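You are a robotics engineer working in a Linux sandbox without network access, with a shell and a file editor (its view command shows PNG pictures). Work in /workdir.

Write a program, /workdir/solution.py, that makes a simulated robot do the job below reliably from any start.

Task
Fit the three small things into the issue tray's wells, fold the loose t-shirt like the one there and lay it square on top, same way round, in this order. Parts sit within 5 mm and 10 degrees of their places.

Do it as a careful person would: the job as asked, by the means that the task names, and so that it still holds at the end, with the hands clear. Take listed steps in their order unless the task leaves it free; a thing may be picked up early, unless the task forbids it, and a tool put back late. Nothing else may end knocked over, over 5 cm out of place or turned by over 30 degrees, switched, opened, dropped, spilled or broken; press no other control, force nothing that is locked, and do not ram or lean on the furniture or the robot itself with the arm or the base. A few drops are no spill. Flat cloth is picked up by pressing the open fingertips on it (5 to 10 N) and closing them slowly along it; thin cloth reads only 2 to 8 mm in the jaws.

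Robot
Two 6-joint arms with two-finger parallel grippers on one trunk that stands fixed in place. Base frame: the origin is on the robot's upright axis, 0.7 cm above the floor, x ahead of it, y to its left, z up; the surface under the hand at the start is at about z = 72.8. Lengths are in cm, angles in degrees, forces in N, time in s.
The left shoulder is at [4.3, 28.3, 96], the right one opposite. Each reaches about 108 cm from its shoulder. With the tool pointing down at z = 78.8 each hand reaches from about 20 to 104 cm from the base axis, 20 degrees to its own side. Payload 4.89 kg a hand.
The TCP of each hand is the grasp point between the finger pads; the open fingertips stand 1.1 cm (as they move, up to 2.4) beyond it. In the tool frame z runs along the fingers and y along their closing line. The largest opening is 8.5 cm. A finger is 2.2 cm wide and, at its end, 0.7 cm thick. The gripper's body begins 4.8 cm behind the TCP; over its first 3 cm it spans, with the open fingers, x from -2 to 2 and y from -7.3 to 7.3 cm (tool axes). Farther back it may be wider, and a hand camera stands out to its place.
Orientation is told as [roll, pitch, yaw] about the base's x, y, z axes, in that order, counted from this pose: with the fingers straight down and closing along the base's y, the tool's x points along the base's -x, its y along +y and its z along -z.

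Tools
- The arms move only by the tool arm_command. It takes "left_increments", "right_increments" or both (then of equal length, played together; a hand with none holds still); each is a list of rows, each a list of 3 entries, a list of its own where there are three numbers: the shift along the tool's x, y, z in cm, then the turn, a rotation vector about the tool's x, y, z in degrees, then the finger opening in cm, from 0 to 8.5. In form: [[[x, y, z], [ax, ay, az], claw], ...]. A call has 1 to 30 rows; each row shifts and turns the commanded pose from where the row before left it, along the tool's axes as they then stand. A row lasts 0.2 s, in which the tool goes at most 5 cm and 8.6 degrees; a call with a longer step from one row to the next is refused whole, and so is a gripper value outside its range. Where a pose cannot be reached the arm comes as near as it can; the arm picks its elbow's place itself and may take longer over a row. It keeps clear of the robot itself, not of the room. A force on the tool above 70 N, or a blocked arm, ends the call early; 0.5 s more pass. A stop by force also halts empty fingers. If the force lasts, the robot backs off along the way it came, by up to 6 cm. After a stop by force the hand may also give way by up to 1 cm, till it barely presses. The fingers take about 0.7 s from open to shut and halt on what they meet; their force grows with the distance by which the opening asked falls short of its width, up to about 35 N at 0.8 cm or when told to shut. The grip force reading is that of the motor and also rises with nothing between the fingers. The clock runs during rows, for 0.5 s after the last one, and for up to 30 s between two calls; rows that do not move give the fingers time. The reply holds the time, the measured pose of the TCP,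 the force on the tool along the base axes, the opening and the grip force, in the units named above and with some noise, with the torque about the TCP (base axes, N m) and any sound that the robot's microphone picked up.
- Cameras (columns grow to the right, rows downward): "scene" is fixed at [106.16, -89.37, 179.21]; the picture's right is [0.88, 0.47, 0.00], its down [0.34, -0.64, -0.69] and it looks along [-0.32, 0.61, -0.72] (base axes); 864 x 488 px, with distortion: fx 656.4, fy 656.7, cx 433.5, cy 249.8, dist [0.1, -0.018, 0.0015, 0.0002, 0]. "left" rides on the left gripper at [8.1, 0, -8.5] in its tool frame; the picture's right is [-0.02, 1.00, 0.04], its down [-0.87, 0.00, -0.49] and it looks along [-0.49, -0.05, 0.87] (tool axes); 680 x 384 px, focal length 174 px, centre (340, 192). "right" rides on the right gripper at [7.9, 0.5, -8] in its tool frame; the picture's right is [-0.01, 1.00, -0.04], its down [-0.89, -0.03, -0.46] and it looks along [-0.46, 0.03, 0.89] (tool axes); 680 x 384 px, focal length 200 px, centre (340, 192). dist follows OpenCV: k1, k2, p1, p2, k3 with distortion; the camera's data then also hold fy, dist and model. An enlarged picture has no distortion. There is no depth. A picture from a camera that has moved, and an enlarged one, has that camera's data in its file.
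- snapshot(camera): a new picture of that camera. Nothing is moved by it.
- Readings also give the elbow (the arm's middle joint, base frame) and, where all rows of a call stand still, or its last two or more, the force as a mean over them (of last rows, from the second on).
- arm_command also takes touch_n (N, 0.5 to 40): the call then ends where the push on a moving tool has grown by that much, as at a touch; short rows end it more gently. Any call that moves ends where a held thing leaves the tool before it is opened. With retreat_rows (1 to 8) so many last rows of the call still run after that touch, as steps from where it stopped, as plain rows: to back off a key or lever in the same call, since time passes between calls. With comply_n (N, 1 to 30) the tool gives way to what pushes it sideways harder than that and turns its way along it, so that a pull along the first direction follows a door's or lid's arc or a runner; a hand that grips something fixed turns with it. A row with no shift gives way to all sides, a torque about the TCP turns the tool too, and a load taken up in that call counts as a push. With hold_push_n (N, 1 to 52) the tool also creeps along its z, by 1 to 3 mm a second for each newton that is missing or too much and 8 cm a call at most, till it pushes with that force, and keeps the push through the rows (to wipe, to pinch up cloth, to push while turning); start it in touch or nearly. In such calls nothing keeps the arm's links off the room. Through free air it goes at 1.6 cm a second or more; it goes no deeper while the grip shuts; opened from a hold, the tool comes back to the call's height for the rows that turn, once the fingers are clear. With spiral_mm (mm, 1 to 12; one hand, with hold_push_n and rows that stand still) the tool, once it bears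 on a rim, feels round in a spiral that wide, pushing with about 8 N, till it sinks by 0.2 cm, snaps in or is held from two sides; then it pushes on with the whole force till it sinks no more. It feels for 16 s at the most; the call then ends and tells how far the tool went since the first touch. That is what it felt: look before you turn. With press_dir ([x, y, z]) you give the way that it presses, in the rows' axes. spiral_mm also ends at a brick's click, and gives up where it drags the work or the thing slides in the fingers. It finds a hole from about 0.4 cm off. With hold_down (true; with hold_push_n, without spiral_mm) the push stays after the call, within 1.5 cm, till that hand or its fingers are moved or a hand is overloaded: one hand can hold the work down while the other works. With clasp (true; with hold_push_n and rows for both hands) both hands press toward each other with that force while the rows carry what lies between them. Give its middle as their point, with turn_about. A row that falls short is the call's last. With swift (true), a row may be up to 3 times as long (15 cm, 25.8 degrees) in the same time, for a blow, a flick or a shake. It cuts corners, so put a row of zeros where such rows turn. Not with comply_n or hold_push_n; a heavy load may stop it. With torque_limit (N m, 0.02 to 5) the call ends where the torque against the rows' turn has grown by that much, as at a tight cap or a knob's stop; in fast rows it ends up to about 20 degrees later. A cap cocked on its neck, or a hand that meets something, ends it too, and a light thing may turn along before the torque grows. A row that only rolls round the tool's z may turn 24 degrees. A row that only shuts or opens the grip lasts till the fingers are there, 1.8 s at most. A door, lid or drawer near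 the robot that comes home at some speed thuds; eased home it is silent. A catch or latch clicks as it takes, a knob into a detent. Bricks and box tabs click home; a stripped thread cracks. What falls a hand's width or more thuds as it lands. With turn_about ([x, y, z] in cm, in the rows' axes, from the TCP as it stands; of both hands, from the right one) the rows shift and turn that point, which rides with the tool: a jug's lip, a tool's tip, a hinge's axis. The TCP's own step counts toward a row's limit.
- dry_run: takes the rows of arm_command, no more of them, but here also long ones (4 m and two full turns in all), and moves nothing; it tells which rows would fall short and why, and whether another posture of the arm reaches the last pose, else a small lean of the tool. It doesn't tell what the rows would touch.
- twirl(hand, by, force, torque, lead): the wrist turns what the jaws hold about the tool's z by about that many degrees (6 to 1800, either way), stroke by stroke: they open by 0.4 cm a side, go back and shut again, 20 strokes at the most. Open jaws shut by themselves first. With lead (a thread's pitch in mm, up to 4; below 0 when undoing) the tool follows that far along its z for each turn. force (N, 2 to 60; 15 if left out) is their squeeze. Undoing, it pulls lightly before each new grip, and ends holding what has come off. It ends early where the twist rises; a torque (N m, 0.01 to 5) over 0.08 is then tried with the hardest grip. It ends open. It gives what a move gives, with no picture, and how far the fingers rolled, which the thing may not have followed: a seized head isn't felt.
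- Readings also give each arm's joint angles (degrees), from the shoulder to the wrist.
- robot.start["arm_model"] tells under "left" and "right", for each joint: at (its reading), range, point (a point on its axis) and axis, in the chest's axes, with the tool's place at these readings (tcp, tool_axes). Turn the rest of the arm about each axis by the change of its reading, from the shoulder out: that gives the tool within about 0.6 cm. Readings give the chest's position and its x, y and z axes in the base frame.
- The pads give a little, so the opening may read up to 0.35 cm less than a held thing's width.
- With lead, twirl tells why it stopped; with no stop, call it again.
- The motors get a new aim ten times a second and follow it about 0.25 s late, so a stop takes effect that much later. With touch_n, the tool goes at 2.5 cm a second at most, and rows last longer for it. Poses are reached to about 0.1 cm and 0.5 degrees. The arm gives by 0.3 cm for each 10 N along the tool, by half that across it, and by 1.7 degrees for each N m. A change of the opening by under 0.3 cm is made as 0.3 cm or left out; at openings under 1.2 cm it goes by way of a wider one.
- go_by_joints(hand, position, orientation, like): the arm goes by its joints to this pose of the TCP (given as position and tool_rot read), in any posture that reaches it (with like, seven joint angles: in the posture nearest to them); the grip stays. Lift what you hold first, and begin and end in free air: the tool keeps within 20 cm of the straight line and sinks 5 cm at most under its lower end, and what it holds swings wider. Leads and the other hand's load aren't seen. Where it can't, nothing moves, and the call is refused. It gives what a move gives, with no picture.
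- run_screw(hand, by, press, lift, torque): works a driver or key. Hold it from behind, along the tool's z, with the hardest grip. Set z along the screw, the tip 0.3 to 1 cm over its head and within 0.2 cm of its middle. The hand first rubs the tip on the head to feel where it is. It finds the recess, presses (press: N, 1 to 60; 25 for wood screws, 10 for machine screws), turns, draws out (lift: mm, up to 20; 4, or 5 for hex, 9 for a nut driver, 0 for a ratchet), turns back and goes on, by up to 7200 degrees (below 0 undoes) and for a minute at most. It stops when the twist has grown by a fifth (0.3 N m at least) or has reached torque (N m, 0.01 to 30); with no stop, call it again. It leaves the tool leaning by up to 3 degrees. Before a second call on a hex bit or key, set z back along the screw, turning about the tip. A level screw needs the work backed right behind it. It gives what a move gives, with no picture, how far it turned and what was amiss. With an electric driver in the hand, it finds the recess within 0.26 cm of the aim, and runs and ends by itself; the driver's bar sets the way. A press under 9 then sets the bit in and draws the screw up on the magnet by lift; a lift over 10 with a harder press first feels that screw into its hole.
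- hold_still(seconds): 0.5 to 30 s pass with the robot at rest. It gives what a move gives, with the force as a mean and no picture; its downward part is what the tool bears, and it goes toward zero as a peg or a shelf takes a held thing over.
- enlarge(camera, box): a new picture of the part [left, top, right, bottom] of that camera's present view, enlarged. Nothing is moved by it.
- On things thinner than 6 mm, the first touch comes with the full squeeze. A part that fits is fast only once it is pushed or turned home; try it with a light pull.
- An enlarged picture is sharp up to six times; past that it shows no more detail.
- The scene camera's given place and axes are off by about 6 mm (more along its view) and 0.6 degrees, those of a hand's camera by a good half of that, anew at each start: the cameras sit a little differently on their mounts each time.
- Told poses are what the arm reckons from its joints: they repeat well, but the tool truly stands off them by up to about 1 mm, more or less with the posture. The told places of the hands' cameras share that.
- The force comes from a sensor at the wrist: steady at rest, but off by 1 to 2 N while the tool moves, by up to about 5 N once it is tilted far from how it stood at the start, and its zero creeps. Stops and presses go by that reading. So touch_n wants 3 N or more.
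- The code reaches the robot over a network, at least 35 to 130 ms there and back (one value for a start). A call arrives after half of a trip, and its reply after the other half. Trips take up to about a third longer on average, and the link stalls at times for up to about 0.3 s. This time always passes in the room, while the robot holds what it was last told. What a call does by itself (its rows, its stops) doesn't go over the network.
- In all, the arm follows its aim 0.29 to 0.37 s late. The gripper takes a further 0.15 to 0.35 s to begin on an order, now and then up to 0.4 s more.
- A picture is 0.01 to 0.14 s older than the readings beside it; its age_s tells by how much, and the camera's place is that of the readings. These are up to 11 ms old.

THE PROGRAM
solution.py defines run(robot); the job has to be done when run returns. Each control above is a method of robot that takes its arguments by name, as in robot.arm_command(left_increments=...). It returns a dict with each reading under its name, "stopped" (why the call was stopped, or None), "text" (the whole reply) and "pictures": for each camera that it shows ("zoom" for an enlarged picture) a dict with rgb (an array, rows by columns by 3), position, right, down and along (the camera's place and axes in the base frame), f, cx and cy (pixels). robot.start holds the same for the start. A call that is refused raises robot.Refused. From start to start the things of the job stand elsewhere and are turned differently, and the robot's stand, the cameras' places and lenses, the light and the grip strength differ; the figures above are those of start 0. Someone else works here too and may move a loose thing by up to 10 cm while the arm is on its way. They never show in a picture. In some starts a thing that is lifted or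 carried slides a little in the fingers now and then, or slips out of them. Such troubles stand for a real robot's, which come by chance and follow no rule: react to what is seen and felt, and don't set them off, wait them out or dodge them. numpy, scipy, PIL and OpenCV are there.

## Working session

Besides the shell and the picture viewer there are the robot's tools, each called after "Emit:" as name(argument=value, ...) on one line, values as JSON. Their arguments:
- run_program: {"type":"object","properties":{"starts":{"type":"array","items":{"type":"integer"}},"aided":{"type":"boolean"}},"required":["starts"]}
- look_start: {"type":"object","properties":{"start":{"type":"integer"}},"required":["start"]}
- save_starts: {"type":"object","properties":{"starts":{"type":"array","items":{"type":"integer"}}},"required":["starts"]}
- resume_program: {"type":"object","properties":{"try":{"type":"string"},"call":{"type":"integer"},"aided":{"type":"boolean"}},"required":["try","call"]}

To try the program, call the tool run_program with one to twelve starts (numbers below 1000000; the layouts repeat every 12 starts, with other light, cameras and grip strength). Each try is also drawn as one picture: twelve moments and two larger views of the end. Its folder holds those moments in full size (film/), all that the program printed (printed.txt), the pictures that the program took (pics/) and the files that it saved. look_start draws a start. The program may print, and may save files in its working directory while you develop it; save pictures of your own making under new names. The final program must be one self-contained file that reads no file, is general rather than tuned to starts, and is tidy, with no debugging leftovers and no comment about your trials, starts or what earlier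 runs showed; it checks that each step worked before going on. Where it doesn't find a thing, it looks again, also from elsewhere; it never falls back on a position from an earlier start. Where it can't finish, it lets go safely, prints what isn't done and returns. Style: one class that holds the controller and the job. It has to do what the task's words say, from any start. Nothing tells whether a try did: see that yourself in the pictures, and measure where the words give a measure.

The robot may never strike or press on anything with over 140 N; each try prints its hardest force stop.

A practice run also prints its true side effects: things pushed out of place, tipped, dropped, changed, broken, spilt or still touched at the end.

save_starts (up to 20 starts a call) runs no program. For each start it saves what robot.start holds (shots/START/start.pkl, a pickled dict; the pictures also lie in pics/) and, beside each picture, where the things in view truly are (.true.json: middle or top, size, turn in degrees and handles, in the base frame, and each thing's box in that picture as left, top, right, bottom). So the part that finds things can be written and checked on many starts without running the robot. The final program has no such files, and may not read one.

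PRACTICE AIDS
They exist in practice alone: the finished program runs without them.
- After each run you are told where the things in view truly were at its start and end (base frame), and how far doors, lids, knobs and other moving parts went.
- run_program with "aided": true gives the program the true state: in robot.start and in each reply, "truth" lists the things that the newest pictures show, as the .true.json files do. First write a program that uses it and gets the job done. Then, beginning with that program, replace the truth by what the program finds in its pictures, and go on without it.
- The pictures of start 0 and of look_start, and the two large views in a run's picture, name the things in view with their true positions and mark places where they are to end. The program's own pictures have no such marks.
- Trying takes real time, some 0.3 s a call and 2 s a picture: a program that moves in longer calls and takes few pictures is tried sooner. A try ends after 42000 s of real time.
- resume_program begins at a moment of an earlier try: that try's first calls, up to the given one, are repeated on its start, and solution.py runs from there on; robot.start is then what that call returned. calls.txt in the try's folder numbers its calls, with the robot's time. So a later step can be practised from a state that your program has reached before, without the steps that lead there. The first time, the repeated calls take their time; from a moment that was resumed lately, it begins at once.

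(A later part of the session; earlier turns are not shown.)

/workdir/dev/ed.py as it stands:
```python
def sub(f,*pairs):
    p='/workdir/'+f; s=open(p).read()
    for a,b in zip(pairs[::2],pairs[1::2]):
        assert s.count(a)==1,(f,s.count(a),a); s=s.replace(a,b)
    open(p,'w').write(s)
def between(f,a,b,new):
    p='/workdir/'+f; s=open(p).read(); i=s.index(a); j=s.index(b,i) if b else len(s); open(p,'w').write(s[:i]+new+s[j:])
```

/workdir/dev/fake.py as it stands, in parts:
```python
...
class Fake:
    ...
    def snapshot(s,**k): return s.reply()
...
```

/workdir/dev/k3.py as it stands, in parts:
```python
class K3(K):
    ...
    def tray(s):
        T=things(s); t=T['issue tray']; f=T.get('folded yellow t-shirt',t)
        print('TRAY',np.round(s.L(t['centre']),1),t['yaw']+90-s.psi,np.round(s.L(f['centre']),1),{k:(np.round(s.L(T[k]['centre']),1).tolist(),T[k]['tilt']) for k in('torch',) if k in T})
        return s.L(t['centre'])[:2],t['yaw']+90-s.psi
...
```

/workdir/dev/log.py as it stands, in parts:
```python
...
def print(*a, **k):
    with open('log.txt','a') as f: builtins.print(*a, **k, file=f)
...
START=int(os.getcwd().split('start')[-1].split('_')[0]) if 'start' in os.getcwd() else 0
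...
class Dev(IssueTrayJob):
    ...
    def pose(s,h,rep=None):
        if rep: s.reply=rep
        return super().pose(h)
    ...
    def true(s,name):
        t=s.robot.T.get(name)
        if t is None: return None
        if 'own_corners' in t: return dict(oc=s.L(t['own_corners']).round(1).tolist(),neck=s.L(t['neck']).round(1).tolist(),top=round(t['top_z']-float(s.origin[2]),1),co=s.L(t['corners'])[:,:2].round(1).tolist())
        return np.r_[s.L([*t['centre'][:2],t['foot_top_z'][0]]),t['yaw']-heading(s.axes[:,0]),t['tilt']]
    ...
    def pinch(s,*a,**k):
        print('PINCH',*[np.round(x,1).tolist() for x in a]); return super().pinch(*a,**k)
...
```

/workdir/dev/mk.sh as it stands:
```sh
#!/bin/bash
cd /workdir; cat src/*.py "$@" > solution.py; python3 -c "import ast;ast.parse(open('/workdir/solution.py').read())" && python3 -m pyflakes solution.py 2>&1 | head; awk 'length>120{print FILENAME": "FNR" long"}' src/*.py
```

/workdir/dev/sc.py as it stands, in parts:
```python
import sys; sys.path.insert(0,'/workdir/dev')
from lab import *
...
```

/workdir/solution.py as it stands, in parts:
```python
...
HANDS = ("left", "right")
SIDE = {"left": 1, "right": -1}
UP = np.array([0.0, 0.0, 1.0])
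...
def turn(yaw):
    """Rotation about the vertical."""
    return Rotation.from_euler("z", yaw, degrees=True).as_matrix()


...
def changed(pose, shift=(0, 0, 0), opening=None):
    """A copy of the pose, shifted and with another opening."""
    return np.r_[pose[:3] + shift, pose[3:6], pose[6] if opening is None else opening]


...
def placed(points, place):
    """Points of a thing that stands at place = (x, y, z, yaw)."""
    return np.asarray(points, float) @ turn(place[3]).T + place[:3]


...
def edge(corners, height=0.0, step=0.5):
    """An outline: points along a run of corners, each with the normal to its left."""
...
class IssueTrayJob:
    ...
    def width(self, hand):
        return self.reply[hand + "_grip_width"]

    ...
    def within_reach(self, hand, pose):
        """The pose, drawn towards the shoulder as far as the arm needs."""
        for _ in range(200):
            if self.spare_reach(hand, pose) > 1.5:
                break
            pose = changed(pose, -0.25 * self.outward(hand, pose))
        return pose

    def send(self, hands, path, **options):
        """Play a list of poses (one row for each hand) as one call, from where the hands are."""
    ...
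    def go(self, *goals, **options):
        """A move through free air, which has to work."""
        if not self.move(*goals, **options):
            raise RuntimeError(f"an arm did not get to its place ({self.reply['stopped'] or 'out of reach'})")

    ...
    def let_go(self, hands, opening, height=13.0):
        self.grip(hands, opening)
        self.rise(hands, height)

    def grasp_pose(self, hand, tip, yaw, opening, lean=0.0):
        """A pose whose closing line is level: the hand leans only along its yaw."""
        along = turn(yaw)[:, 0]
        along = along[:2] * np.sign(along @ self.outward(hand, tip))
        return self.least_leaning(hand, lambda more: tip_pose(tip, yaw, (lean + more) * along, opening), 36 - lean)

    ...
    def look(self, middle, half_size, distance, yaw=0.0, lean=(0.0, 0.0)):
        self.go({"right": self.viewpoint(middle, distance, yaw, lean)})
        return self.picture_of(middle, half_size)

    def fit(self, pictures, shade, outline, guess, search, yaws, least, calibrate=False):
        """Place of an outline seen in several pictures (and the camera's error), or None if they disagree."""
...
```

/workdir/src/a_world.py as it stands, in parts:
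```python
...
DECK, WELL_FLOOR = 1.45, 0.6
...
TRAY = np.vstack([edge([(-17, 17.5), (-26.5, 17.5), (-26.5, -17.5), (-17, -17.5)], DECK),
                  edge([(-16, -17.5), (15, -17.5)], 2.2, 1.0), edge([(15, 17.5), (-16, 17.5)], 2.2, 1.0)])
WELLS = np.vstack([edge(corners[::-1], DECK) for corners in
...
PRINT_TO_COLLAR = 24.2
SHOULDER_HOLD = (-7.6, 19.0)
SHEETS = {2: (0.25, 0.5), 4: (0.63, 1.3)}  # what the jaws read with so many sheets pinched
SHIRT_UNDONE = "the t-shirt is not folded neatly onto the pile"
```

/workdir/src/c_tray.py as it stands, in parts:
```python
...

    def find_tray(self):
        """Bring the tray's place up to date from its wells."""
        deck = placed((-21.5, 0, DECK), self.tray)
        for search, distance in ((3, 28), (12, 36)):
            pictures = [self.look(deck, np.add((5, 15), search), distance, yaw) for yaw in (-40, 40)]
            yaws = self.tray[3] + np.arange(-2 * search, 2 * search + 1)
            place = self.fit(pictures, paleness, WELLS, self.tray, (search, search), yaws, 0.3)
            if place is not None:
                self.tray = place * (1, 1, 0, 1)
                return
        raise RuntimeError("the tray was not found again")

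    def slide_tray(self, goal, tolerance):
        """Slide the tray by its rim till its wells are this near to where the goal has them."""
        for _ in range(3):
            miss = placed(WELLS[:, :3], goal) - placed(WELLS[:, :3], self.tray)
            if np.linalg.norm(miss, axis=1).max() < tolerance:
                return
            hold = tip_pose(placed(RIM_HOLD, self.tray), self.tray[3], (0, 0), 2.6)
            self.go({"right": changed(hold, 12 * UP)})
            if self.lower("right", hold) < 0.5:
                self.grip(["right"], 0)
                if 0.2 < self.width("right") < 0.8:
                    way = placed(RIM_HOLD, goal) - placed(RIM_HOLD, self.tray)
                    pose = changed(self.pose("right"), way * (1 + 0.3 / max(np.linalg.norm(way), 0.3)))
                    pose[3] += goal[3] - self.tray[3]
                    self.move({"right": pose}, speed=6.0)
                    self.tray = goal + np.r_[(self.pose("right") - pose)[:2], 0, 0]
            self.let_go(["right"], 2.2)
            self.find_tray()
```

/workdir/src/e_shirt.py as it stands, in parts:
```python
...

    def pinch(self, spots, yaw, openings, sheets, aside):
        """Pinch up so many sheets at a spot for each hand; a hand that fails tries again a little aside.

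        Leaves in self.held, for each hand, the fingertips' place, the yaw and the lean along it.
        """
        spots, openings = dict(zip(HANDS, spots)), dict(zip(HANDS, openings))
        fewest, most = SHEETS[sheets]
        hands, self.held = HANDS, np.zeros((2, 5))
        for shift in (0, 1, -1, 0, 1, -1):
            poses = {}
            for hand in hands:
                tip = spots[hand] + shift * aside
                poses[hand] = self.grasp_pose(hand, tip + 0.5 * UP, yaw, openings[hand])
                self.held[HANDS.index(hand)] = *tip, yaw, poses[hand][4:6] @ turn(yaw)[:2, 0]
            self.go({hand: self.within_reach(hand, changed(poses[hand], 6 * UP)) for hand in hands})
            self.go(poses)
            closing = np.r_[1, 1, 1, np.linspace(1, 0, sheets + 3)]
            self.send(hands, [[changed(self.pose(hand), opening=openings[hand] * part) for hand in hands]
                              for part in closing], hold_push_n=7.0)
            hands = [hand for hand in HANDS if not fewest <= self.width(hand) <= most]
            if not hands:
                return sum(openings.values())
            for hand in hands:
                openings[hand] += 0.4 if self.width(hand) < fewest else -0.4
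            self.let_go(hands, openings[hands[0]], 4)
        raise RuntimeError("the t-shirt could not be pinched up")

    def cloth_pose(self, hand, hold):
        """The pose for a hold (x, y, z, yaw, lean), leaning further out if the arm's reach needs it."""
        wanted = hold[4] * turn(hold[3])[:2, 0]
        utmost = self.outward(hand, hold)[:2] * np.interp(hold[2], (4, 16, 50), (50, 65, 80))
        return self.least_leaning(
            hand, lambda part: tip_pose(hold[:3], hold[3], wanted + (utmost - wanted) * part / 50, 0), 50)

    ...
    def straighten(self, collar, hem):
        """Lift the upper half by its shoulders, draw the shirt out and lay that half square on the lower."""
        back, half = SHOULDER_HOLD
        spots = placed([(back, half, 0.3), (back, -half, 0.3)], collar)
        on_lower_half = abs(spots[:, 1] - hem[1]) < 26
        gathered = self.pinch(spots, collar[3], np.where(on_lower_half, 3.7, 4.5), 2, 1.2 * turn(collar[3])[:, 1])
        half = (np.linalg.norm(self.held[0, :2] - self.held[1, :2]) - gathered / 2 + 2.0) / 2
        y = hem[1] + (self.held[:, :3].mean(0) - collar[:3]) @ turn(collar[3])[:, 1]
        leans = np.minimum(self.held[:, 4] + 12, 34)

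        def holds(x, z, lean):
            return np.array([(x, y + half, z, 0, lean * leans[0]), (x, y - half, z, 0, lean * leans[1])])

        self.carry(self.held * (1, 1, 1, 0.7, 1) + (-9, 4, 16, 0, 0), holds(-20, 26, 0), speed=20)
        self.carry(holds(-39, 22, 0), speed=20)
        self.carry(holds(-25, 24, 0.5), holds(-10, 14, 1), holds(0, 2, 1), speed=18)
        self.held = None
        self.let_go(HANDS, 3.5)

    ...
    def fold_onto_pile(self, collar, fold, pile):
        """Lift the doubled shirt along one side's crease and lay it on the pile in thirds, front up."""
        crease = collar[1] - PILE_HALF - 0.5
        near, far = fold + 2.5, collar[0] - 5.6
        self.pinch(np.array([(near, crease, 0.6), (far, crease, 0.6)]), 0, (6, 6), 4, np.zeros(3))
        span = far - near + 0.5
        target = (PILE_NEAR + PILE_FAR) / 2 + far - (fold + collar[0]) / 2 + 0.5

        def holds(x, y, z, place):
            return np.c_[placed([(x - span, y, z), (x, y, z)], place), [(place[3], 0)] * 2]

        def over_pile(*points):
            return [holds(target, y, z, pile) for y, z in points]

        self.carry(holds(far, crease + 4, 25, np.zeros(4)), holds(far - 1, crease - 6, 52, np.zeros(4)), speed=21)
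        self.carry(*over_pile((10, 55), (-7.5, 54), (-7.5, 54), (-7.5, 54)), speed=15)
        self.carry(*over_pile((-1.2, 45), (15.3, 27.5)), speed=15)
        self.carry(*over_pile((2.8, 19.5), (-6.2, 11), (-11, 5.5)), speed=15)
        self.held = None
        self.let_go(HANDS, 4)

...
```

View /workdir/pics/o.png

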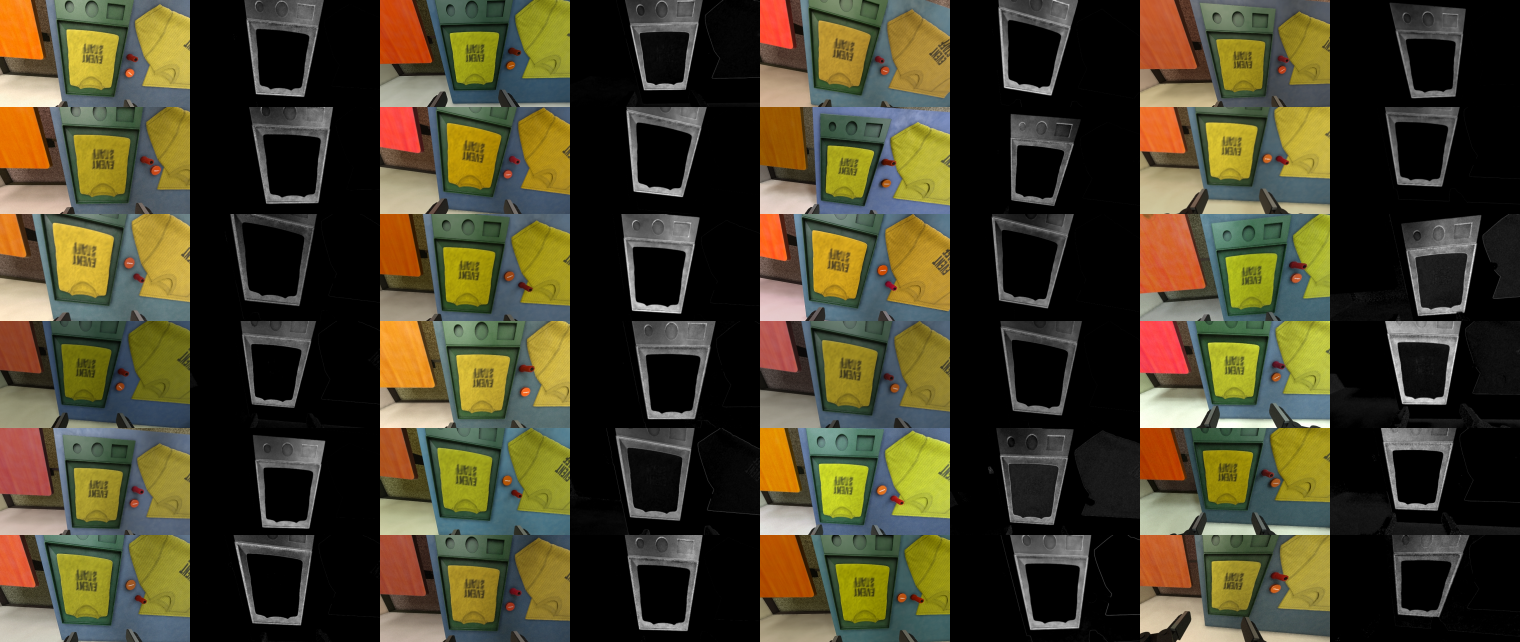

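```bash
cd /workdir && cat > /tmp/e.py <<'E'
import sys; sys.path.insert(0,'/workdir/dev')
from ed import *
between('src/c_tray.py','    def find_tray(self','    def slide_tray','''    def find_tray(self):
        """Bring the tray's place up to date."""
        for search, distance in ((3, 40), (12, 52)):
            picture = self.look(placed((-12, 0, DECK), self.tray), np.add((20, 18), search), distance)
            yaws = self.tray[3] + np.arange(-2 * search, 2 * search + 1)
            place = self.fit([picture], greenness, TRAY, self.tray, (search, search), yaws, 0.45)
            if place is not None:
                self.tray = place * (1, 1, 0, 1)
                return
        raise RuntimeError("the tray was not found again")

''')
sub('src/a_world.py','(15, -17.5)], 2.2, 1.0), edge([(15, 17.5)','(8, -17.5)], 2.2, 1.0), edge([(8, 17.5)',
'SHOULDER_HOLD = (-7.6, 19.0)','SHOULDER_HOLDS = np.array([(-7.6, 19.0, 0.3), (-9.5, 23.0, 0.3), (-6.5, 15.0, 0.3)])  # the best first')
between('src/e_shirt.py','    def pinch(self','    def cloth_pose','''    def pinch(self, spots, yaw, openings, sheets):
        """Pinch up so many sheets with each hand, at the first of its spots where that works.

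        Leaves a hold (x, y, z, yaw, lean) for each hand in self.held and gives the openings used.
        """
        fewest, most = SHEETS[sheets]
        spoilt = dict.fromkeys(HANDS, 0)
        hands, holds = HANDS, {}
        for _ in range(6):
            poses = {}
            for hand in hands:
                tip = spots[hand][spoilt[hand] % len(spots[hand])]
                poses[hand] = self.grasp_pose(hand, tip + 0.5 * UP, yaw, openings[hand])
                holds[hand] = np.r_[tip, yaw, poses[hand][4:6] @ turn(yaw)[:2, 0]]
            self.go({hand: self.within_reach(hand, changed(poses[hand], 6 * UP)) for hand in hands})
            self.go(poses)
            closing = np.r_[1, 1, 1, np.linspace(1, 0, sheets + 3)]
            self.send(hands, [[changed(self.pose(hand), opening=openings[hand] * part) for hand in hands]
                              for part in closing], hold_push_n=7.0)
            hands = [hand for hand in HANDS if not fewest <= self.width(hand) <= most]
            if not hands:
                self.held = np.array([holds[hand] for hand in HANDS])
                return openings
            for hand in hands:
                spoilt[hand] += self.width(hand) > most
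                openings = {**openings, hand: openings[hand] + (-0.7 if self.width(hand) > most else 0.4)}
            self.let_go(hands, 3.0, 4)
        self.let_go(HANDS, 3.0)
        raise RuntimeError("the t-shirt could not be pinched up")

''')
between('src/e_shirt.py','        back, half = SHOULDER_HOLD','        self.carry(self.held * (1, 1, 1, 0.7','''        spots = {hand: placed(SHOULDER_HOLDS * (1, SIDE[hand], 1), collar) for hand in HANDS}
        openings = {hand: 3.5 if abs(spots[hand][0, 1] - hem[1]) < 26 else 4.5 for hand in HANDS}
        openings = self.pinch(spots, collar[3], openings, 2)
        shoulders = (self.held[:, :3] - collar[:3]) @ turn(collar[3])
        shoulders[:, 1] -= [SIDE[hand] * (openings[hand] / 2 - 1) for hand in HANDS]
        leans = np.minimum(self.held[:, 4] + 12, 34)

        def holds(x, z, lean):
            return np.c_[shoulders * (1, 1, 0) + (x, hem[1] + 0.5, z), np.zeros(2), lean * leans]

''')
sub('src/e_shirt.py','holds(-20, 26, 0)','holds(-12.5, 26, 0)','holds(-39, 22, 0)','holds(-31.5, 22, 0)','holds(-25, 24, 0.5), holds(-10, 14, 1), holds(0, 2, 1)','holds(-17.5, 24, 0.5), holds(-3, 14, 1), holds(7, 2, 1)',
'self.pinch(np.array([(near, crease, 0.6), (far, crease, 0.6)]), 0, (6, 6), 4, np.zeros(3))',
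'''spots = {"left": np.array([(near, crease, 0.6)]), "right": np.array([(far, crease, 0.6)])}
        self.pinch(spots, 0, dict.fromkeys(HANDS, 6.0), 4)''',
'''        self.carry(*over_pile((10, 55), (-7.5, 54), (-7.5, 54), (-7.5, 54)), speed=15)
        self.carry(*over_pile((-1.2, 45), (15.3, 27.5)), speed=15)
        self.carry(*over_pile((2.8, 19.5), (-6.2, 11), (-11, 5.5)), speed=15)
''','''        for stroke in LAYING:
            self.carry(*(holds(target, y, z, pile) for y, z in stroke), speed=15)
''','''        def over_pile(*points):
            return [holds(target, y, z, pile) for y, z in points]

''','',"(fold + collar[0]) / 2 + 0.5","(fold + collar[0]) / 2 + 0.8")
sub('src/a_world.py','SHEETS =','''# The fingertips' (y, z) over the pile: bring the hanging shirt, lay its free side, lay the front over that.
LAYING = ([(10, 55), (-7.5, 54), (-7.5, 54), (-7.5, 54)], [(-1.2, 45), (15.3, 27.5)],
          [(2.8, 19.5), (-6.2, 11), (-10.8, 5.5)])
SHEETS =''')
E
python3 /tmp/e.py
cat > dev/c3.py <<'E'
ORDER=[12, 49, 38, 39, 16, 77, 78, 43, 80, 45, 58, 83]
A=LAYING
B=([(10,54),(-6,52),(-6,52),(-6,52)],[(-1.2,45),(12.8,30)],[(1,21),(-7,11),(-10.8,5.5)])
C=([(10,54),(-6,52),(-6,52),(-6,52)],[(0.5,45),(17,28.5)],[(4,21),(-6,11.5),(-10.8,5.5)])
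LAYING=[B,C,A][ORDER.index(START)%3]
def carry(s,*a,**k):
    try: IssueTrayJob.carry(s,*a,**k)
    finally: s.robot.snapshot(camera='scene'); s.robot.snapshot(camera='left'); print('CARRY',s.true('yellow t-shirt'))
Dev.carry=carry
old=Dev.lies_neatly
def lies(s,pile):
    r=old(s,pile)
    for l in(10,-10): s.look(placed((4,0,4),pile),(20,17),40,0,(0,l))
    return r
Dev.lies_neatly=lies
E
sed -i 's/ && python3 -m pyflakes solution.py 2>&1 | head//' dev/mk.sh; dev/mk.sh dev/log.py dev/c3.py
```

```text
(no output)
```

Emit:
run_program(starts=[12,49,38,39,16,77,78,43,80,45,58,83], aided=true)

```text
start 12: the program crashed; ended at 106 s after 78 calls; force stops 0; side effects: none; picture: runs/014_start12/film.png
truly, at the start (base frame, cm): log book middle [69.2, 30.0, 73.7], turned -82.0 degrees; earpiece case middle [94.9, -23.9, 74.0], turned -130.0 degrees; torch middle [85.1, -25.2, 77.5], turned -109.0 degrees; yellow t-shirt middle [86.3, 11.0, 73.3], its own corners (two of the hem, then the upper outer ends) [[110.0, 36.6, 73.0], [105.1, -12.9, 73.0], [70.3, -24.4, 73.1], [103.9, 39.1, 73.1]], the middle of its top edge [98.7, 1.0, 73.4], 61% lying open; issue tray middle [85.1, -47.3, 73.9], turned -96.0 degrees; folded yellow t-shirt middle [89.7, -47.7, 74.2]
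truly, at the end (base frame, cm): log book middle [64.5, -35.3, 74.3], turned -95.0 degrees; earpiece case middle [63.6, -46.2, 74.6], turned -95.0 degrees; torch middle [62.6, -56.3, 78.1], turned -109.0 degrees; yellow t-shirt middle [86.3, 11.0, 73.3], its own corners (two of the hem, then the upper outer ends) [[110.0, 36.6, 73.0], [105.1, -12.9, 73.0], [70.3, -24.4, 73.1], [103.9, 39.1, 73.1]], the middle of its top edge [98.7, 1.0, 73.4], 61% lying open
Traceback (most recent call last):
  File "solution.py", line 858, in run
    def run(robot): Dev(robot).run()
                    ~~~~~~~~~~~~~~^^
  File "solution.py", line 796, in run
    part()
    ~~~~^^
  File "solution.py", line 791, in work
    self.stack_shirt()
    ~~~~~~~~~~~~~~~~^^
  File "solution.py", line 762, in stack_shirt
    collar, fold = self.double_shirt()
                   ~~~~~~~~~~~~~~~~~^^
  File "solution.py", line 725, in double_shirt
    self.straighten(collar, hem)
    ~~~~~~~~~~~~~~~^^^^^^^^^^^^^
  File "solution.py", line 707, in straighten
    openings = self.pinch(spots, collar[3], openings, 2)
  File "solution.py", line 847, in pinch
    print('PINCH',*[np.round(x,1).tolist() for x in a]); return super().pinch(*a,**k)
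                    ~~~~~~~~^^^^^
TypeError: unsupported operand type(s) for *: 'dict' and 'float'

start 49: the program crashed; ended at 114 s after 78 calls; force stops 0; side effects: none; picture: runs/014_start49/film.png
truly, at the start (base frame, cm): log book middle [65.4, 26.2, 75.1], turned -97.0 degrees; earpiece case middle [93.4, -15.5, 75.4], turned -85.0 degrees; torch middle [80.3, -20.1, 78.8], turned -106.0 degrees; yellow t-shirt middle [84.3, 16.3, 74.7], its own corners (two of the hem, then the upper outer ends) [[106.5, 43.3, 74.4], [104.5, -6.4, 74.4], [70.4, -19.9, 74.5], [100.2, 45.5, 74.5]], the middle of its top edge [97.3, 7.1, 74.8], 61% lying open; issue tray middle [86.6, -41.9, 75.3], turned -92.0 degrees
truly, at the end (base frame, cm): log book middle [65.4, -31.0, 75.7], turned -92.0 degrees; earpiece case middle [65.0, -42.2, 76.0], turned -95.0 degrees; torch middle [64.7, -52.0, 79.4], turned -109.0 degrees; yellow t-shirt middle [84.3, 16.3, 74.7], its own corners (two of the hem, then the upper outer ends) [[106.5, 43.3, 74.4], [104.5, -6.4, 74.4], [70.4, -19.9, 74.5], [100.2, 45.5, 74.5]], the middle of its top edge [97.3, 7.1, 74.8], 61% lying open
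Traceback (most recent call last):
  File "solution.py", line 858, in run
    def run(robot): Dev(robot).run()
                    ~~~~~~~~~~~~~~^^
  File "solution.py", line 796, in run
    part()
    ~~~~^^
  File "solution.py", line 791, in work
    self.stack_shirt()
    ~~~~~~~~~~~~~~~~^^
  File "solution.py", line 762, in stack_shirt
    collar, fold = self.double_shirt()
                   ~~~~~~~~~~~~~~~~~^^
  File "solution.py", line 725, in double_shirt
    self.straighten(collar, hem)
    ~~~~~~~~~~~~~~~^^^^^^^^^^^^^
  File "solution.py", line 707, in straighten
    openings = self.pinch(spots, collar[3], openings, 2)
  File "solution.py", line 847, in pinch
    print('PINCH',*[np.round(x,1).tolist() for x in a]); return super().pinch(*a,**k)
                    ~~~~~~~~^^^^^
TypeError: unsupported operand type(s) for *: 'dict' and 'float'

start 38: the program crashed; ended at 109 s after 78 calls; force stops 0; side effects: none; picture: runs/014_start38/film.png
truly, at the start (base frame, cm): log book middle [66.8, 20.0, 74.4], turned -89.0 degrees; earpiece case middle [89.8, -24.7, 74.7], turned -105.0 degrees; torch middle [82.9, -30.4, 78.1], turned -94.0 degrees; yellow t-shirt middle [85.5, 6.5, 73.9], its own corners (two of the hem, then the upper outer ends) [[110.6, 30.8, 73.7], [103.0, -18.4, 73.7], [67.6, -27.9, 73.8], [104.6, 33.6, 73.8]], the middle of its top edge [97.4, -4.2, 74.1], 61% lying open; issue tray middle [81.1, -51.7, 74.6], turned -99.0 degrees; folded yellow t-shirt middle [85.7, -52.3, 74.8]
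truly, at the end (base frame, cm): log book middle [61.4, -38.6, 75.0], turned -100.0 degrees; earpiece case middle [59.6, -49.5, 75.3], turned -99.0 degrees; torch middle [58.1, -59.2, 78.7], turned -95.0 degrees; yellow t-shirt middle [85.5, 6.5, 73.9], its own corners (two of the hem, then the upper outer ends) [[110.6, 30.8, 73.7], [103.0, -18.4, 73.7], [67.6, -27.9, 73.8], [104.6, 33.6, 73.8]], the middle of its top edge [97.4, -4.2, 74.1], 61% lying open
Traceback (most recent call last):
  File "solution.py", line 858, in run
    def run(robot): Dev(robot).run()
                    ~~~~~~~~~~~~~~^^
  File "solution.py", line 796, in run
    part()
    ~~~~^^
  File "solution.py", line 791, in work
    self.stack_shirt()
    ~~~~~~~~~~~~~~~~^^
  File "solution.py", line 762, in stack_shirt
    collar, fold = self.double_shirt()
                   ~~~~~~~~~~~~~~~~~^^
  File "solution.py", line 725, in double_shirt
    self.straighten(collar, hem)
    ~~~~~~~~~~~~~~~^^^^^^^^^^^^^
  File "solution.py", line 707, in straighten
    openings = self.pinch(spots, collar[3], openings, 2)
  File "solution.py", line 847, in pinch
    print('PINCH',*[np.round(x,1).tolist() for x in a]); return super().pinch(*a,**k)
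                    ~~~~~~~~^^^^^
TypeError: unsupported operand type(s) for *: 'dict' and 'float'

start 39: the program crashed; ended at 105 s after 78 calls; force stops 0; side effects: none; picture: runs/014_start39/film.png
truly, at the start (base frame, cm): log book middle [70.0, 30.8, 74.4], turned -92.0 degrees; earpiece case middle [93.0, -20.7, 74.7], turned -58.0 degrees; torch middle [85.4, -22.4, 78.1], turned -106.0 degrees; yellow t-shirt middle [86.6, 10.9, 73.9], its own corners (two of the hem, then the upper outer ends) [[109.6, 37.2, 73.7], [106.1, -12.4, 73.7], [71.6, -24.8, 73.8], [103.4, 39.5, 73.8]], the middle of its top edge [99.3, 1.2, 74.1], 61% lying open; issue tray middle [87.0, -47.4, 74.6], turned -94.0 degrees; folded yellow t-shirt middle [91.6, -47.7, 74.8]
truly, at the end (base frame, cm): log book middle [66.2, -36.0, 75.0], turned -94.0 degrees; earpiece case middle [65.4, -46.9, 75.3], turned -96.0 degrees; torch middle [64.7, -56.9, 78.7], turned -106.0 degrees; yellow t-shirt middle [86.6, 10.9, 73.9], its own corners (two of the hem, then the upper outer ends) [[109.6, 37.2, 73.7], [106.1, -12.4, 73.7], [71.6, -24.8, 73.8], [103.4, 39.5, 73.8]], the middle of its top edge [99.3, 1.2, 74.1], 61% lying open; new speaker middle [80.2, 53.2, 74.1], turned -141.0 degrees
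Traceback (most recent call last):
  File "solution.py", line 858, in run
    def run(robot): Dev(robot).run()
                    ~~~~~~~~~~~~~~^^
  File "solution.py", line 796, in run
    part()
    ~~~~^^
  File "solution.py", line 791, in work
    self.stack_shirt()
    ~~~~~~~~~~~~~~~~^^
  File "solution.py", line 762, in stack_shirt
    collar, fold = self.double_shirt()
                   ~~~~~~~~~~~~~~~~~^^
  File "solution.py", line 725, in double_shirt
    self.straighten(collar, hem)
    ~~~~~~~~~~~~~~~^^^^^^^^^^^^^
  File "solution.py", line 707, in straighten
    openings = self.pinch(spots, collar[3], openings, 2)
  File "solution.py", line 847, in pinch
    print('PINCH',*[np.round(x,1).tolist() for x in a]); return super().pinch(*a,**k)
                    ~~~~~~~~^^^^^
TypeError: unsupported operand type(s) for *: 'dict' and 'float'

start 16: the program crashed; ended at 114 s after 78 calls; force stops 0; side effects: none; picture: runs/014_start16/film.png
truly, at the start (base frame, cm): log book middle [65.4, 29.3, 73.5], turned -78.0 degrees; earpiece case middle [95.2, -19.6, 73.8], turned -79.0 degrees; torch middle [86.1, -20.9, 77.3], turned -125.0 degrees; yellow t-shirt middle [85.5, 14.5, 73.1], its own corners (two of the hem, then the upper outer ends) [[107.2, 41.9, 72.8], [106.1, -7.8, 72.8], [72.2, -21.9, 72.9], [100.9, 43.9, 72.9]], the middle of its top edge [98.6, 5.5, 73.2], 61% lying open; issue tray middle [88.7, -43.6, 73.7], turned -91.0 degrees; folded yellow t-shirt middle [93.3, -43.7, 74.0]
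truly, at the end (base frame, cm): log book middle [67.5, -33.3, 74.1], turned -91.0 degrees; earpiece case middle [67.0, -44.3, 74.4], turned -97.0 degrees; torch middle [66.9, -54.2, 77.9], turned -125.0 degrees; yellow t-shirt middle [85.5, 14.5, 73.1], its own corners (two of the hem, then the upper outer ends) [[107.2, 41.9, 72.8], [106.1, -7.8, 72.8], [72.2, -21.9, 72.9], [100.9, 43.9, 72.9]], the middle of its top edge [98.6, 5.5, 73.2], 61% lying open
Traceback (most recent call last):
  File "solution.py", line 858, in run
    def run(robot): Dev(robot).run()
                    ~~~~~~~~~~~~~~^^
  File "solution.py", line 796, in run
    part()
    ~~~~^^
  File "solution.py", line 791, in work
    self.stack_shirt()
    ~~~~~~~~~~~~~~~~^^
  File "solution.py", line 762, in stack_shirt
    collar, fold = self.double_shirt()
                   ~~~~~~~~~~~~~~~~~^^
  File "solution.py", line 725, in double_shirt
    self.straighten(collar, hem)
    ~~~~~~~~~~~~~~~^^^^^^^^^^^^^
  File "solution.py", line 707, in straighten
    openings = self.pinch(spots, collar[3], openings, 2)
  File "solution.py", line 847, in pinch
    print('PINCH',*[np.round(x,1).tolist() for x in a]); return super().pinch(*a,**k)
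                    ~~~~~~~~^^^^^
TypeError: unsupported operand type(s) for *: 'dict' and 'float'

start 77: the program crashed; ended at 106 s after 78 calls; force stops 0; side effects: none; picture: runs/014_start77/film.png
truly, at the start (base frame, cm): log book middle [65.9, 7.2, 74.6], turned -101.0 degrees; earpiece case middle [82.2, -30.7, 74.9], turned -97.0 degrees; torch middle [89.7, -25.3, 78.3], turned -100.0 degrees; yellow t-shirt middle [85.1, 3.6, 74.2], its own corners (two of the hem, then the upper outer ends) [[110.1, 28.0, 73.9], [102.6, -21.2, 73.9], [67.2, -30.8, 74.0], [104.1, 30.8, 74.0]], the middle of its top edge [97.0, -7.1, 74.3], 61% lying open; issue tray middle [80.8, -54.5, 74.8], turned -99.0 degrees; folded yellow t-shirt middle [85.4, -55.2, 75.0]
truly, at the end (base frame, cm): log book middle [61.0, -41.3, 75.2], turned -98.0 degrees; earpiece case middle [59.5, -52.3, 75.5], turned -99.0 degrees; torch middle [57.9, -62.2, 78.9], turned -100.0 degrees; yellow t-shirt middle [85.1, 3.6, 74.1], its own corners (two of the hem, then the upper outer ends) [[110.1, 28.0, 73.9], [102.6, -21.2, 73.9], [67.2, -30.8, 73.9], [104.1, 30.8, 73.9]], the middle of its top edge [97.0, -7.1, 74.3], 61% lying open
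Traceback (most recent call last):
  File "solution.py", line 858, in run
    def run(robot): Dev(robot).run()
                    ~~~~~~~~~~~~~~^^
  File "solution.py", line 796, in run
    part()
    ~~~~^^
  File "solution.py", line 791, in work
    self.stack_shirt()
    ~~~~~~~~~~~~~~~~^^
  File "solution.py", line 762, in stack_shirt
    collar, fold = self.double_shirt()
                   ~~~~~~~~~~~~~~~~~^^
  File "solution.py", line 725, in double_shirt
    self.straighten(collar, hem)
    ~~~~~~~~~~~~~~~^^^^^^^^^^^^^
  File "solution.py", line 707, in straighten
    openings = self.pinch(spots, collar[3], openings, 2)
  File "solution.py", line 847, in pinch
    print('PINCH',*[np.round(x,1).tolist() for x in a]); return super().pinch(*a,**k)
                    ~~~~~~~~^^^^^
TypeError: unsupported operand type(s) for *: 'dict' and 'float'

start 78: the program crashed; ended at 110 s after 78 calls; force stops 0; side effects: none; picture: runs/014_start78/film.png
truly, at the start (base frame, cm): log book middle [66.4, 18.5, 73.7], turned -77.0 degrees; earpiece case middle [87.8, -23.5, 74.0], turned -66.0 degrees; torch middle [93.2, -14.6, 77.4], turned -78.0 degrees; yellow t-shirt middle [85.9, 11.2, 73.2], its own corners (two of the hem, then the upper outer ends) [[108.6, 37.7, 72.9], [105.7, -12.0, 72.9], [71.3, -24.8, 73.0], [102.4, 40.0, 73.0]], the middle of its top edge [98.7, 1.6, 73.4], 61% lying open
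truly, at the end (base frame, cm): log book middle [66.0, -35.8, 74.3], turned -93.0 degrees; earpiece case middle [65.4, -46.9, 74.6], turned -91.0 degrees; torch middle [64.9, -56.8, 78.0], turned -79.0 degrees; yellow t-shirt middle [85.9, 11.2, 73.2], its own corners (two of the hem, then the upper outer ends) [[108.6, 37.7, 72.9], [105.7, -12.0, 72.9], [71.3, -24.8, 73.0], [102.4, 40.0, 73.0]], the middle of its top edge [98.7, 1.6, 73.4], 61% lying open
Traceback (most recent call last):
  File "solution.py", line 858, in run
    def run(robot): Dev(robot).run()
                    ~~~~~~~~~~~~~~^^
  File "solution.py", line 796, in run
    part()
    ~~~~^^
  File "solution.py", line 791, in work
    self.stack_shirt()
    ~~~~~~~~~~~~~~~~^^
  File "solution.py", line 762, in stack_shirt
    collar, fold = self.double_shirt()
                   ~~~~~~~~~~~~~~~~~^^
  File "solution.py", line 725, in double_shirt
    self.straighten(collar, hem)
    ~~~~~~~~~~~~~~~^^^^^^^^^^^^^
  File "solution.py", line 707, in straighten
    openings = self.pinch(spots, collar[3], openings, 2)
  File "solution.py", line 847, in pinch
    print('PINCH',*[np.round(x,1).tolist() for x in a]); return super().pinch(*a,**k)
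                    ~~~~~~~~^^^^^
TypeError: unsupported operand type(s) for *: 'dict' and 'float'

start 43: the program crashed; ended at 111 s after 78 calls; force stops 0; side effects: none; picture: runs/014_start43/film.png
truly, at the start (base frame, cm): log book middle [69.7, 28.1, 75.2], turned -89.0 degrees; earpiece case middle [92.0, -15.0, 75.5], turned -90.0 degrees; torch middle [85.8, -22.8, 79.0], turned -71.0 degrees; yellow t-shirt middle [85.8, 12.7, 74.8], its own corners (two of the hem, then the upper outer ends) [[108.4, 39.4, 74.5], [105.6, -10.3, 74.5], [71.3, -23.2, 74.6], [102.2, 41.6, 74.6]], the middle of its top edge [98.6, 3.3, 74.9], 61% lying open; cleaning cloth middle [21.6, -89.1, 74.4], its own corners [[33.6, -75.2, 74.4], [8.7, -76.9, 74.4], [10.1, -102.1, 74.4], [35.0, -100.4, 74.5]], 100% lying open
truly, at the end (base frame, cm): log book middle [66.1, -34.4, 75.8], turned -94.0 degrees; earpiece case middle [65.5, -45.5, 76.1], turned -92.0 degrees; torch middle [64.9, -55.4, 79.6], turned -71.0 degrees; yellow t-shirt middle [85.8, 12.7, 74.8], its own corners (two of the hem, then the upper outer ends) [[108.4, 39.4, 74.5], [105.6, -10.3, 74.5], [71.3, -23.2, 74.7], [102.2, 41.6, 74.6]], the middle of its top edge [98.6, 3.3, 74.9], 61% lying open
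Traceback (most recent call last):
  File "solution.py", line 858, in run
    def run(robot): Dev(robot).run()
                    ~~~~~~~~~~~~~~^^
  File "solution.py", line 796, in run
    part()
    ~~~~^^
  File "solution.py", line 791, in work
    self.stack_shirt()
    ~~~~~~~~~~~~~~~~^^
  File "solution.py", line 762, in stack_shirt
    collar, fold = self.double_shirt()
                   ~~~~~~~~~~~~~~~~~^^
  File "solution.py", line 725, in double_shirt
    self.straighten(collar, hem)
    ~~~~~~~~~~~~~~~^^^^^^^^^^^^^
  File "solution.py", line 707, in straighten
    openings = self.pinch(spots, collar[3], openings, 2)
  File "solution.py", line 847, in pinch
    print('PINCH',*[np.round(x,1).tolist() for x in a]); return super().pinch(*a,**k)
                    ~~~~~~~~^^^^^
TypeError: unsupported operand type(s) for *: 'dict' and 'float'

start 80: the program crashed; ended at 108 s after 78 calls; force stops 0; side effects: none; picture: runs/014_start80/film.png
truly, at the start (base frame, cm): log book middle [66.2, 16.4, 74.5], turned -117.0 degrees; earpiece case middle [83.2, -26.8, 74.8], turned -80.0 degrees; torch middle [91.2, -20.8, 78.2], turned -84.0 degrees; yellow t-shirt middle [84.6, 6.1, 74.0], its own corners (two of the hem, then the upper outer ends) [[108.9, 31.3, 73.7], [102.9, -18.1, 73.7], [67.9, -28.9, 73.9], [102.8, 33.9, 73.9]], the middle of its top edge [96.8, -4.2, 74.2], 61% lying open; issue tray middle [82.2, -52.1, 74.7], turned -97.0 degrees
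truly, at the end (base frame, cm): log book middle [62.0, -39.6, 75.1], turned -97.0 degrees; earpiece case middle [60.6, -50.5, 75.4], turned -102.0 degrees; torch middle [59.4, -60.4, 78.8], turned -88.0 degrees; yellow t-shirt middle [84.6, 6.1, 74.0], its own corners (two of the hem, then the upper outer ends) [[108.9, 31.3, 73.7], [102.9, -18.1, 73.7], [67.9, -28.9, 73.9], [102.8, 33.9, 73.9]], the middle of its top edge [96.8, -4.2, 74.2], 61% lying open
Traceback (most recent call last):
  File "solution.py", line 858, in run
    def run(robot): Dev(robot).run()
                    ~~~~~~~~~~~~~~^^
  File "solution.py", line 796, in run
    part()
    ~~~~^^
  File "solution.py", line 791, in work
    self.stack_shirt()
    ~~~~~~~~~~~~~~~~^^
  File "solution.py", line 762, in stack_shirt
    collar, fold = self.double_shirt()
                   ~~~~~~~~~~~~~~~~~^^
  File "solution.py", line 725, in double_shirt
    self.straighten(collar, hem)
    ~~~~~~~~~~~~~~~^^^^^^^^^^^^^
  File "solution.py", line 707, in straighten
    openings = self.pinch(spots, collar[3], openings, 2)
  File "solution.py", line 847, in pinch
    print('PINCH',*[np.round(x,1).tolist() for x in a]); return super().pinch(*a,**k)
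                    ~~~~~~~~^^^^^
TypeError: unsupported operand type(s) for *: 'dict' and 'float'

start 45: the program crashed; ended at 108 s after 78 calls; force stops 0; side effects: none; picture: runs/014_start45/film.png
truly, at the start (base frame, cm): log book middle [69.5, 24.8, 74.1], turned -126.0 degrees; earpiece case middle [94.9, -26.3, 74.4], turned -85.0 degrees; torch middle [85.6, -25.4, 77.8], turned -62.0 degrees; yellow t-shirt middle [87.0, 9.9, 73.6], its own corners (two of the hem, then the upper outer ends) [[111.1, 35.1, 73.3], [105.4, -14.3, 73.3], [70.4, -25.2, 73.4], [105.0, 37.7, 73.4]], the middle of its top edge [99.2, -0.4, 73.8], 61% lying open; issue tray middle [84.8, -48.4, 74.3], turned -97.0 degrees; folded yellow t-shirt middle [89.4, -48.9, 74.5]
truly, at the end (base frame, cm): log book middle [64.7, -36.0, 74.7], turned -97.0 degrees; earpiece case middle [63.2, -47.0, 75.0], turned -97.0 degrees; torch middle [62.1, -56.8, 78.4], turned -63.0 degrees; yellow t-shirt middle [87.0, 9.9, 73.6], its own corners (two of the hem, then the upper outer ends) [[111.1, 35.1, 73.3], [105.4, -14.3, 73.3], [70.4, -25.2, 73.4], [105.0, 37.7, 73.4]], the middle of its top edge [99.2, -0.4, 73.8], 61% lying open
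Traceback (most recent call last):
  File "solution.py", line 858, in run
    def run(robot): Dev(robot).run()
                    ~~~~~~~~~~~~~~^^
  File "solution.py", line 796, in run
    part()
    ~~~~^^
  File "solution.py", line 791, in work
    self.stack_shirt()
    ~~~~~~~~~~~~~~~~^^
  File "solution.py", line 762, in stack_shirt
    collar, fold = self.double_shirt()
                   ~~~~~~~~~~~~~~~~~^^
  File "solution.py", line 725, in double_shirt
    self.straighten(collar, hem)
    ~~~~~~~~~~~~~~~^^^^^^^^^^^^^
  File "solution.py", line 707, in straighten
    openings = self.pinch(spots, collar[3], openings, 2)
  File "solution.py", line 847, in pinch
    print('PINCH',*[np.round(x,1).tolist() for x in a]); return super().pinch(*a,**k)
                    ~~~~~~~~^^^^^
TypeError: unsupported operand type(s) for *: 'dict' and 'float'

start 58: the program crashed; ended at 109 s after 78 calls; force stops 0; side effects: none; picture: runs/014_start58/film.png
truly, at the start (base frame, cm): log book middle [67.1, 31.0, 73.8], turned -67.0 degrees; earpiece case middle [91.8, -23.4, 74.1], turned -97.0 degrees; torch middle [92.1, -15.6, 77.5], turned -111.0 degrees; yellow t-shirt middle [85.5, 12.1, 73.3], its own corners (two of the hem, then the upper outer ends) [[108.2, 38.7, 73.0], [105.2, -11.0, 73.0], [70.8, -23.7, 73.2], [102.0, 40.9, 73.2]], the middle of its top edge [98.3, 2.6, 73.5], 61% lying open; issue tray middle [86.4, -46.1, 74.0], turned -94.0 degrees; folded yellow t-shirt middle [91.0, -46.4, 74.2]
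truly, at the end (base frame, cm): log book middle [65.5, -34.8, 74.4], turned -94.0 degrees; earpiece case middle [64.9, -45.8, 74.7], turned -92.0 degrees; torch middle [64.2, -55.9, 78.1], turned -112.0 degrees; yellow t-shirt middle [85.5, 12.1, 73.3], its own corners (two of the hem, then the upper outer ends) [[108.2, 38.7, 73.0], [105.2, -11.0, 73.0], [70.8, -23.7, 73.2], [102.0, 40.9, 73.2]], the middle of its top edge [98.3, 2.6, 73.5], 61% lying open
Traceback (most recent call last):
  File "solution.py", line 858, in run
    def run(robot): Dev(robot).run()
                    ~~~~~~~~~~~~~~^^
  File "solution.py", line 796, in run
    part()
    ~~~~^^
  File "solution.py", line 791, in work
    self.stack_shirt()
    ~~~~~~~~~~~~~~~~^^
  File "solution.py", line 762, in stack_shirt
    collar, fold = self.double_shirt()
                   ~~~~~~~~~~~~~~~~~^^
  File "solution.py", line 725, in double_shirt
    self.straighten(collar, hem)
    ~~~~~~~~~~~~~~~^^^^^^^^^^^^^
  File "solution.py", line 707, in straighten
    openings = self.pinch(spots, collar[3], openings, 2)
  File "solution.py", line 847, in pinch
    print('PINCH',*[np.round(x,1).tolist() for x in a]); return super().pinch(*a,**k)
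                    ~~~~~~~~^^^^^
TypeError: unsupported operand type(s) for *: 'dict' and 'float'

start 83: the program crashed; ended at 107 s after 78 calls; force stops 0; side effects: none; picture: runs/014_start83/film.png
truly, at the start (base frame, cm): log book middle [63.8, 29.1, 74.6], turned -67.0 degrees; earpiece case middle [91.1, -9.7, 74.9], turned -97.0 degrees; torch middle [83.7, -13.4, 78.4], turned -67.0 degrees; yellow t-shirt middle [83.7, 21.4, 74.2], its own corners (two of the hem, then the upper outer ends) [[103.5, 50.1, 73.9], [105.7, 0.4, 73.9], [72.8, -15.9, 74.0], [97.1, 51.7, 74.0]], the middle of its top edge [97.4, 13.2, 74.3], 61% lying open; issue tray middle [90.7, -36.5, 74.8], turned -88.0 degrees; folded yellow t-shirt middle [95.3, -36.3, 75.1]
truly, at the end (base frame, cm): log book middle [68.8, -27.6, 75.2], turned -88.0 degrees; earpiece case middle [69.1, -38.5, 75.5], turned -87.0 degrees; torch middle [69.6, -48.4, 79.0], turned -67.0 degrees; yellow t-shirt middle [83.7, 21.4, 74.2], its own corners (two of the hem, then the upper outer ends) [[103.5, 50.1, 73.9], [105.7, 0.4, 73.9], [72.8, -15.9, 74.0], [97.1, 51.7, 74.0]], the middle of its top edge [97.4, 13.2, 74.3], 61% lying open
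Traceback (most recent call last):
  File "solution.py", line 858, in run
    def run(robot): Dev(robot).run()
                    ~~~~~~~~~~~~~~^^
  File "solution.py", line 796, in run
    part()
    ~~~~^^
  File "solution.py", line 791, in work
    self.stack_shirt()
    ~~~~~~~~~~~~~~~~^^
  File "solution.py", line 762, in stack_shirt
    collar, fold = self.double_shirt()
                   ~~~~~~~~~~~~~~~~~^^
  File "solution.py", line 725, in double_shirt
    self.straighten(collar, hem)
    ~~~~~~~~~~~~~~~^^^^^^^^^^^^^
  File "solution.py", line 707, in straighten
    openings = self.pinch(spots, collar[3], openings, 2)
  File "solution.py", line 847, in pinch
    print('PINCH',*[np.round(x,1).tolist() for x in a]); return super().pinch(*a,**k)
                    ~~~~~~~~^^^^^
TypeError: unsupported operand type(s) for *: 'dict' and 'float'
```

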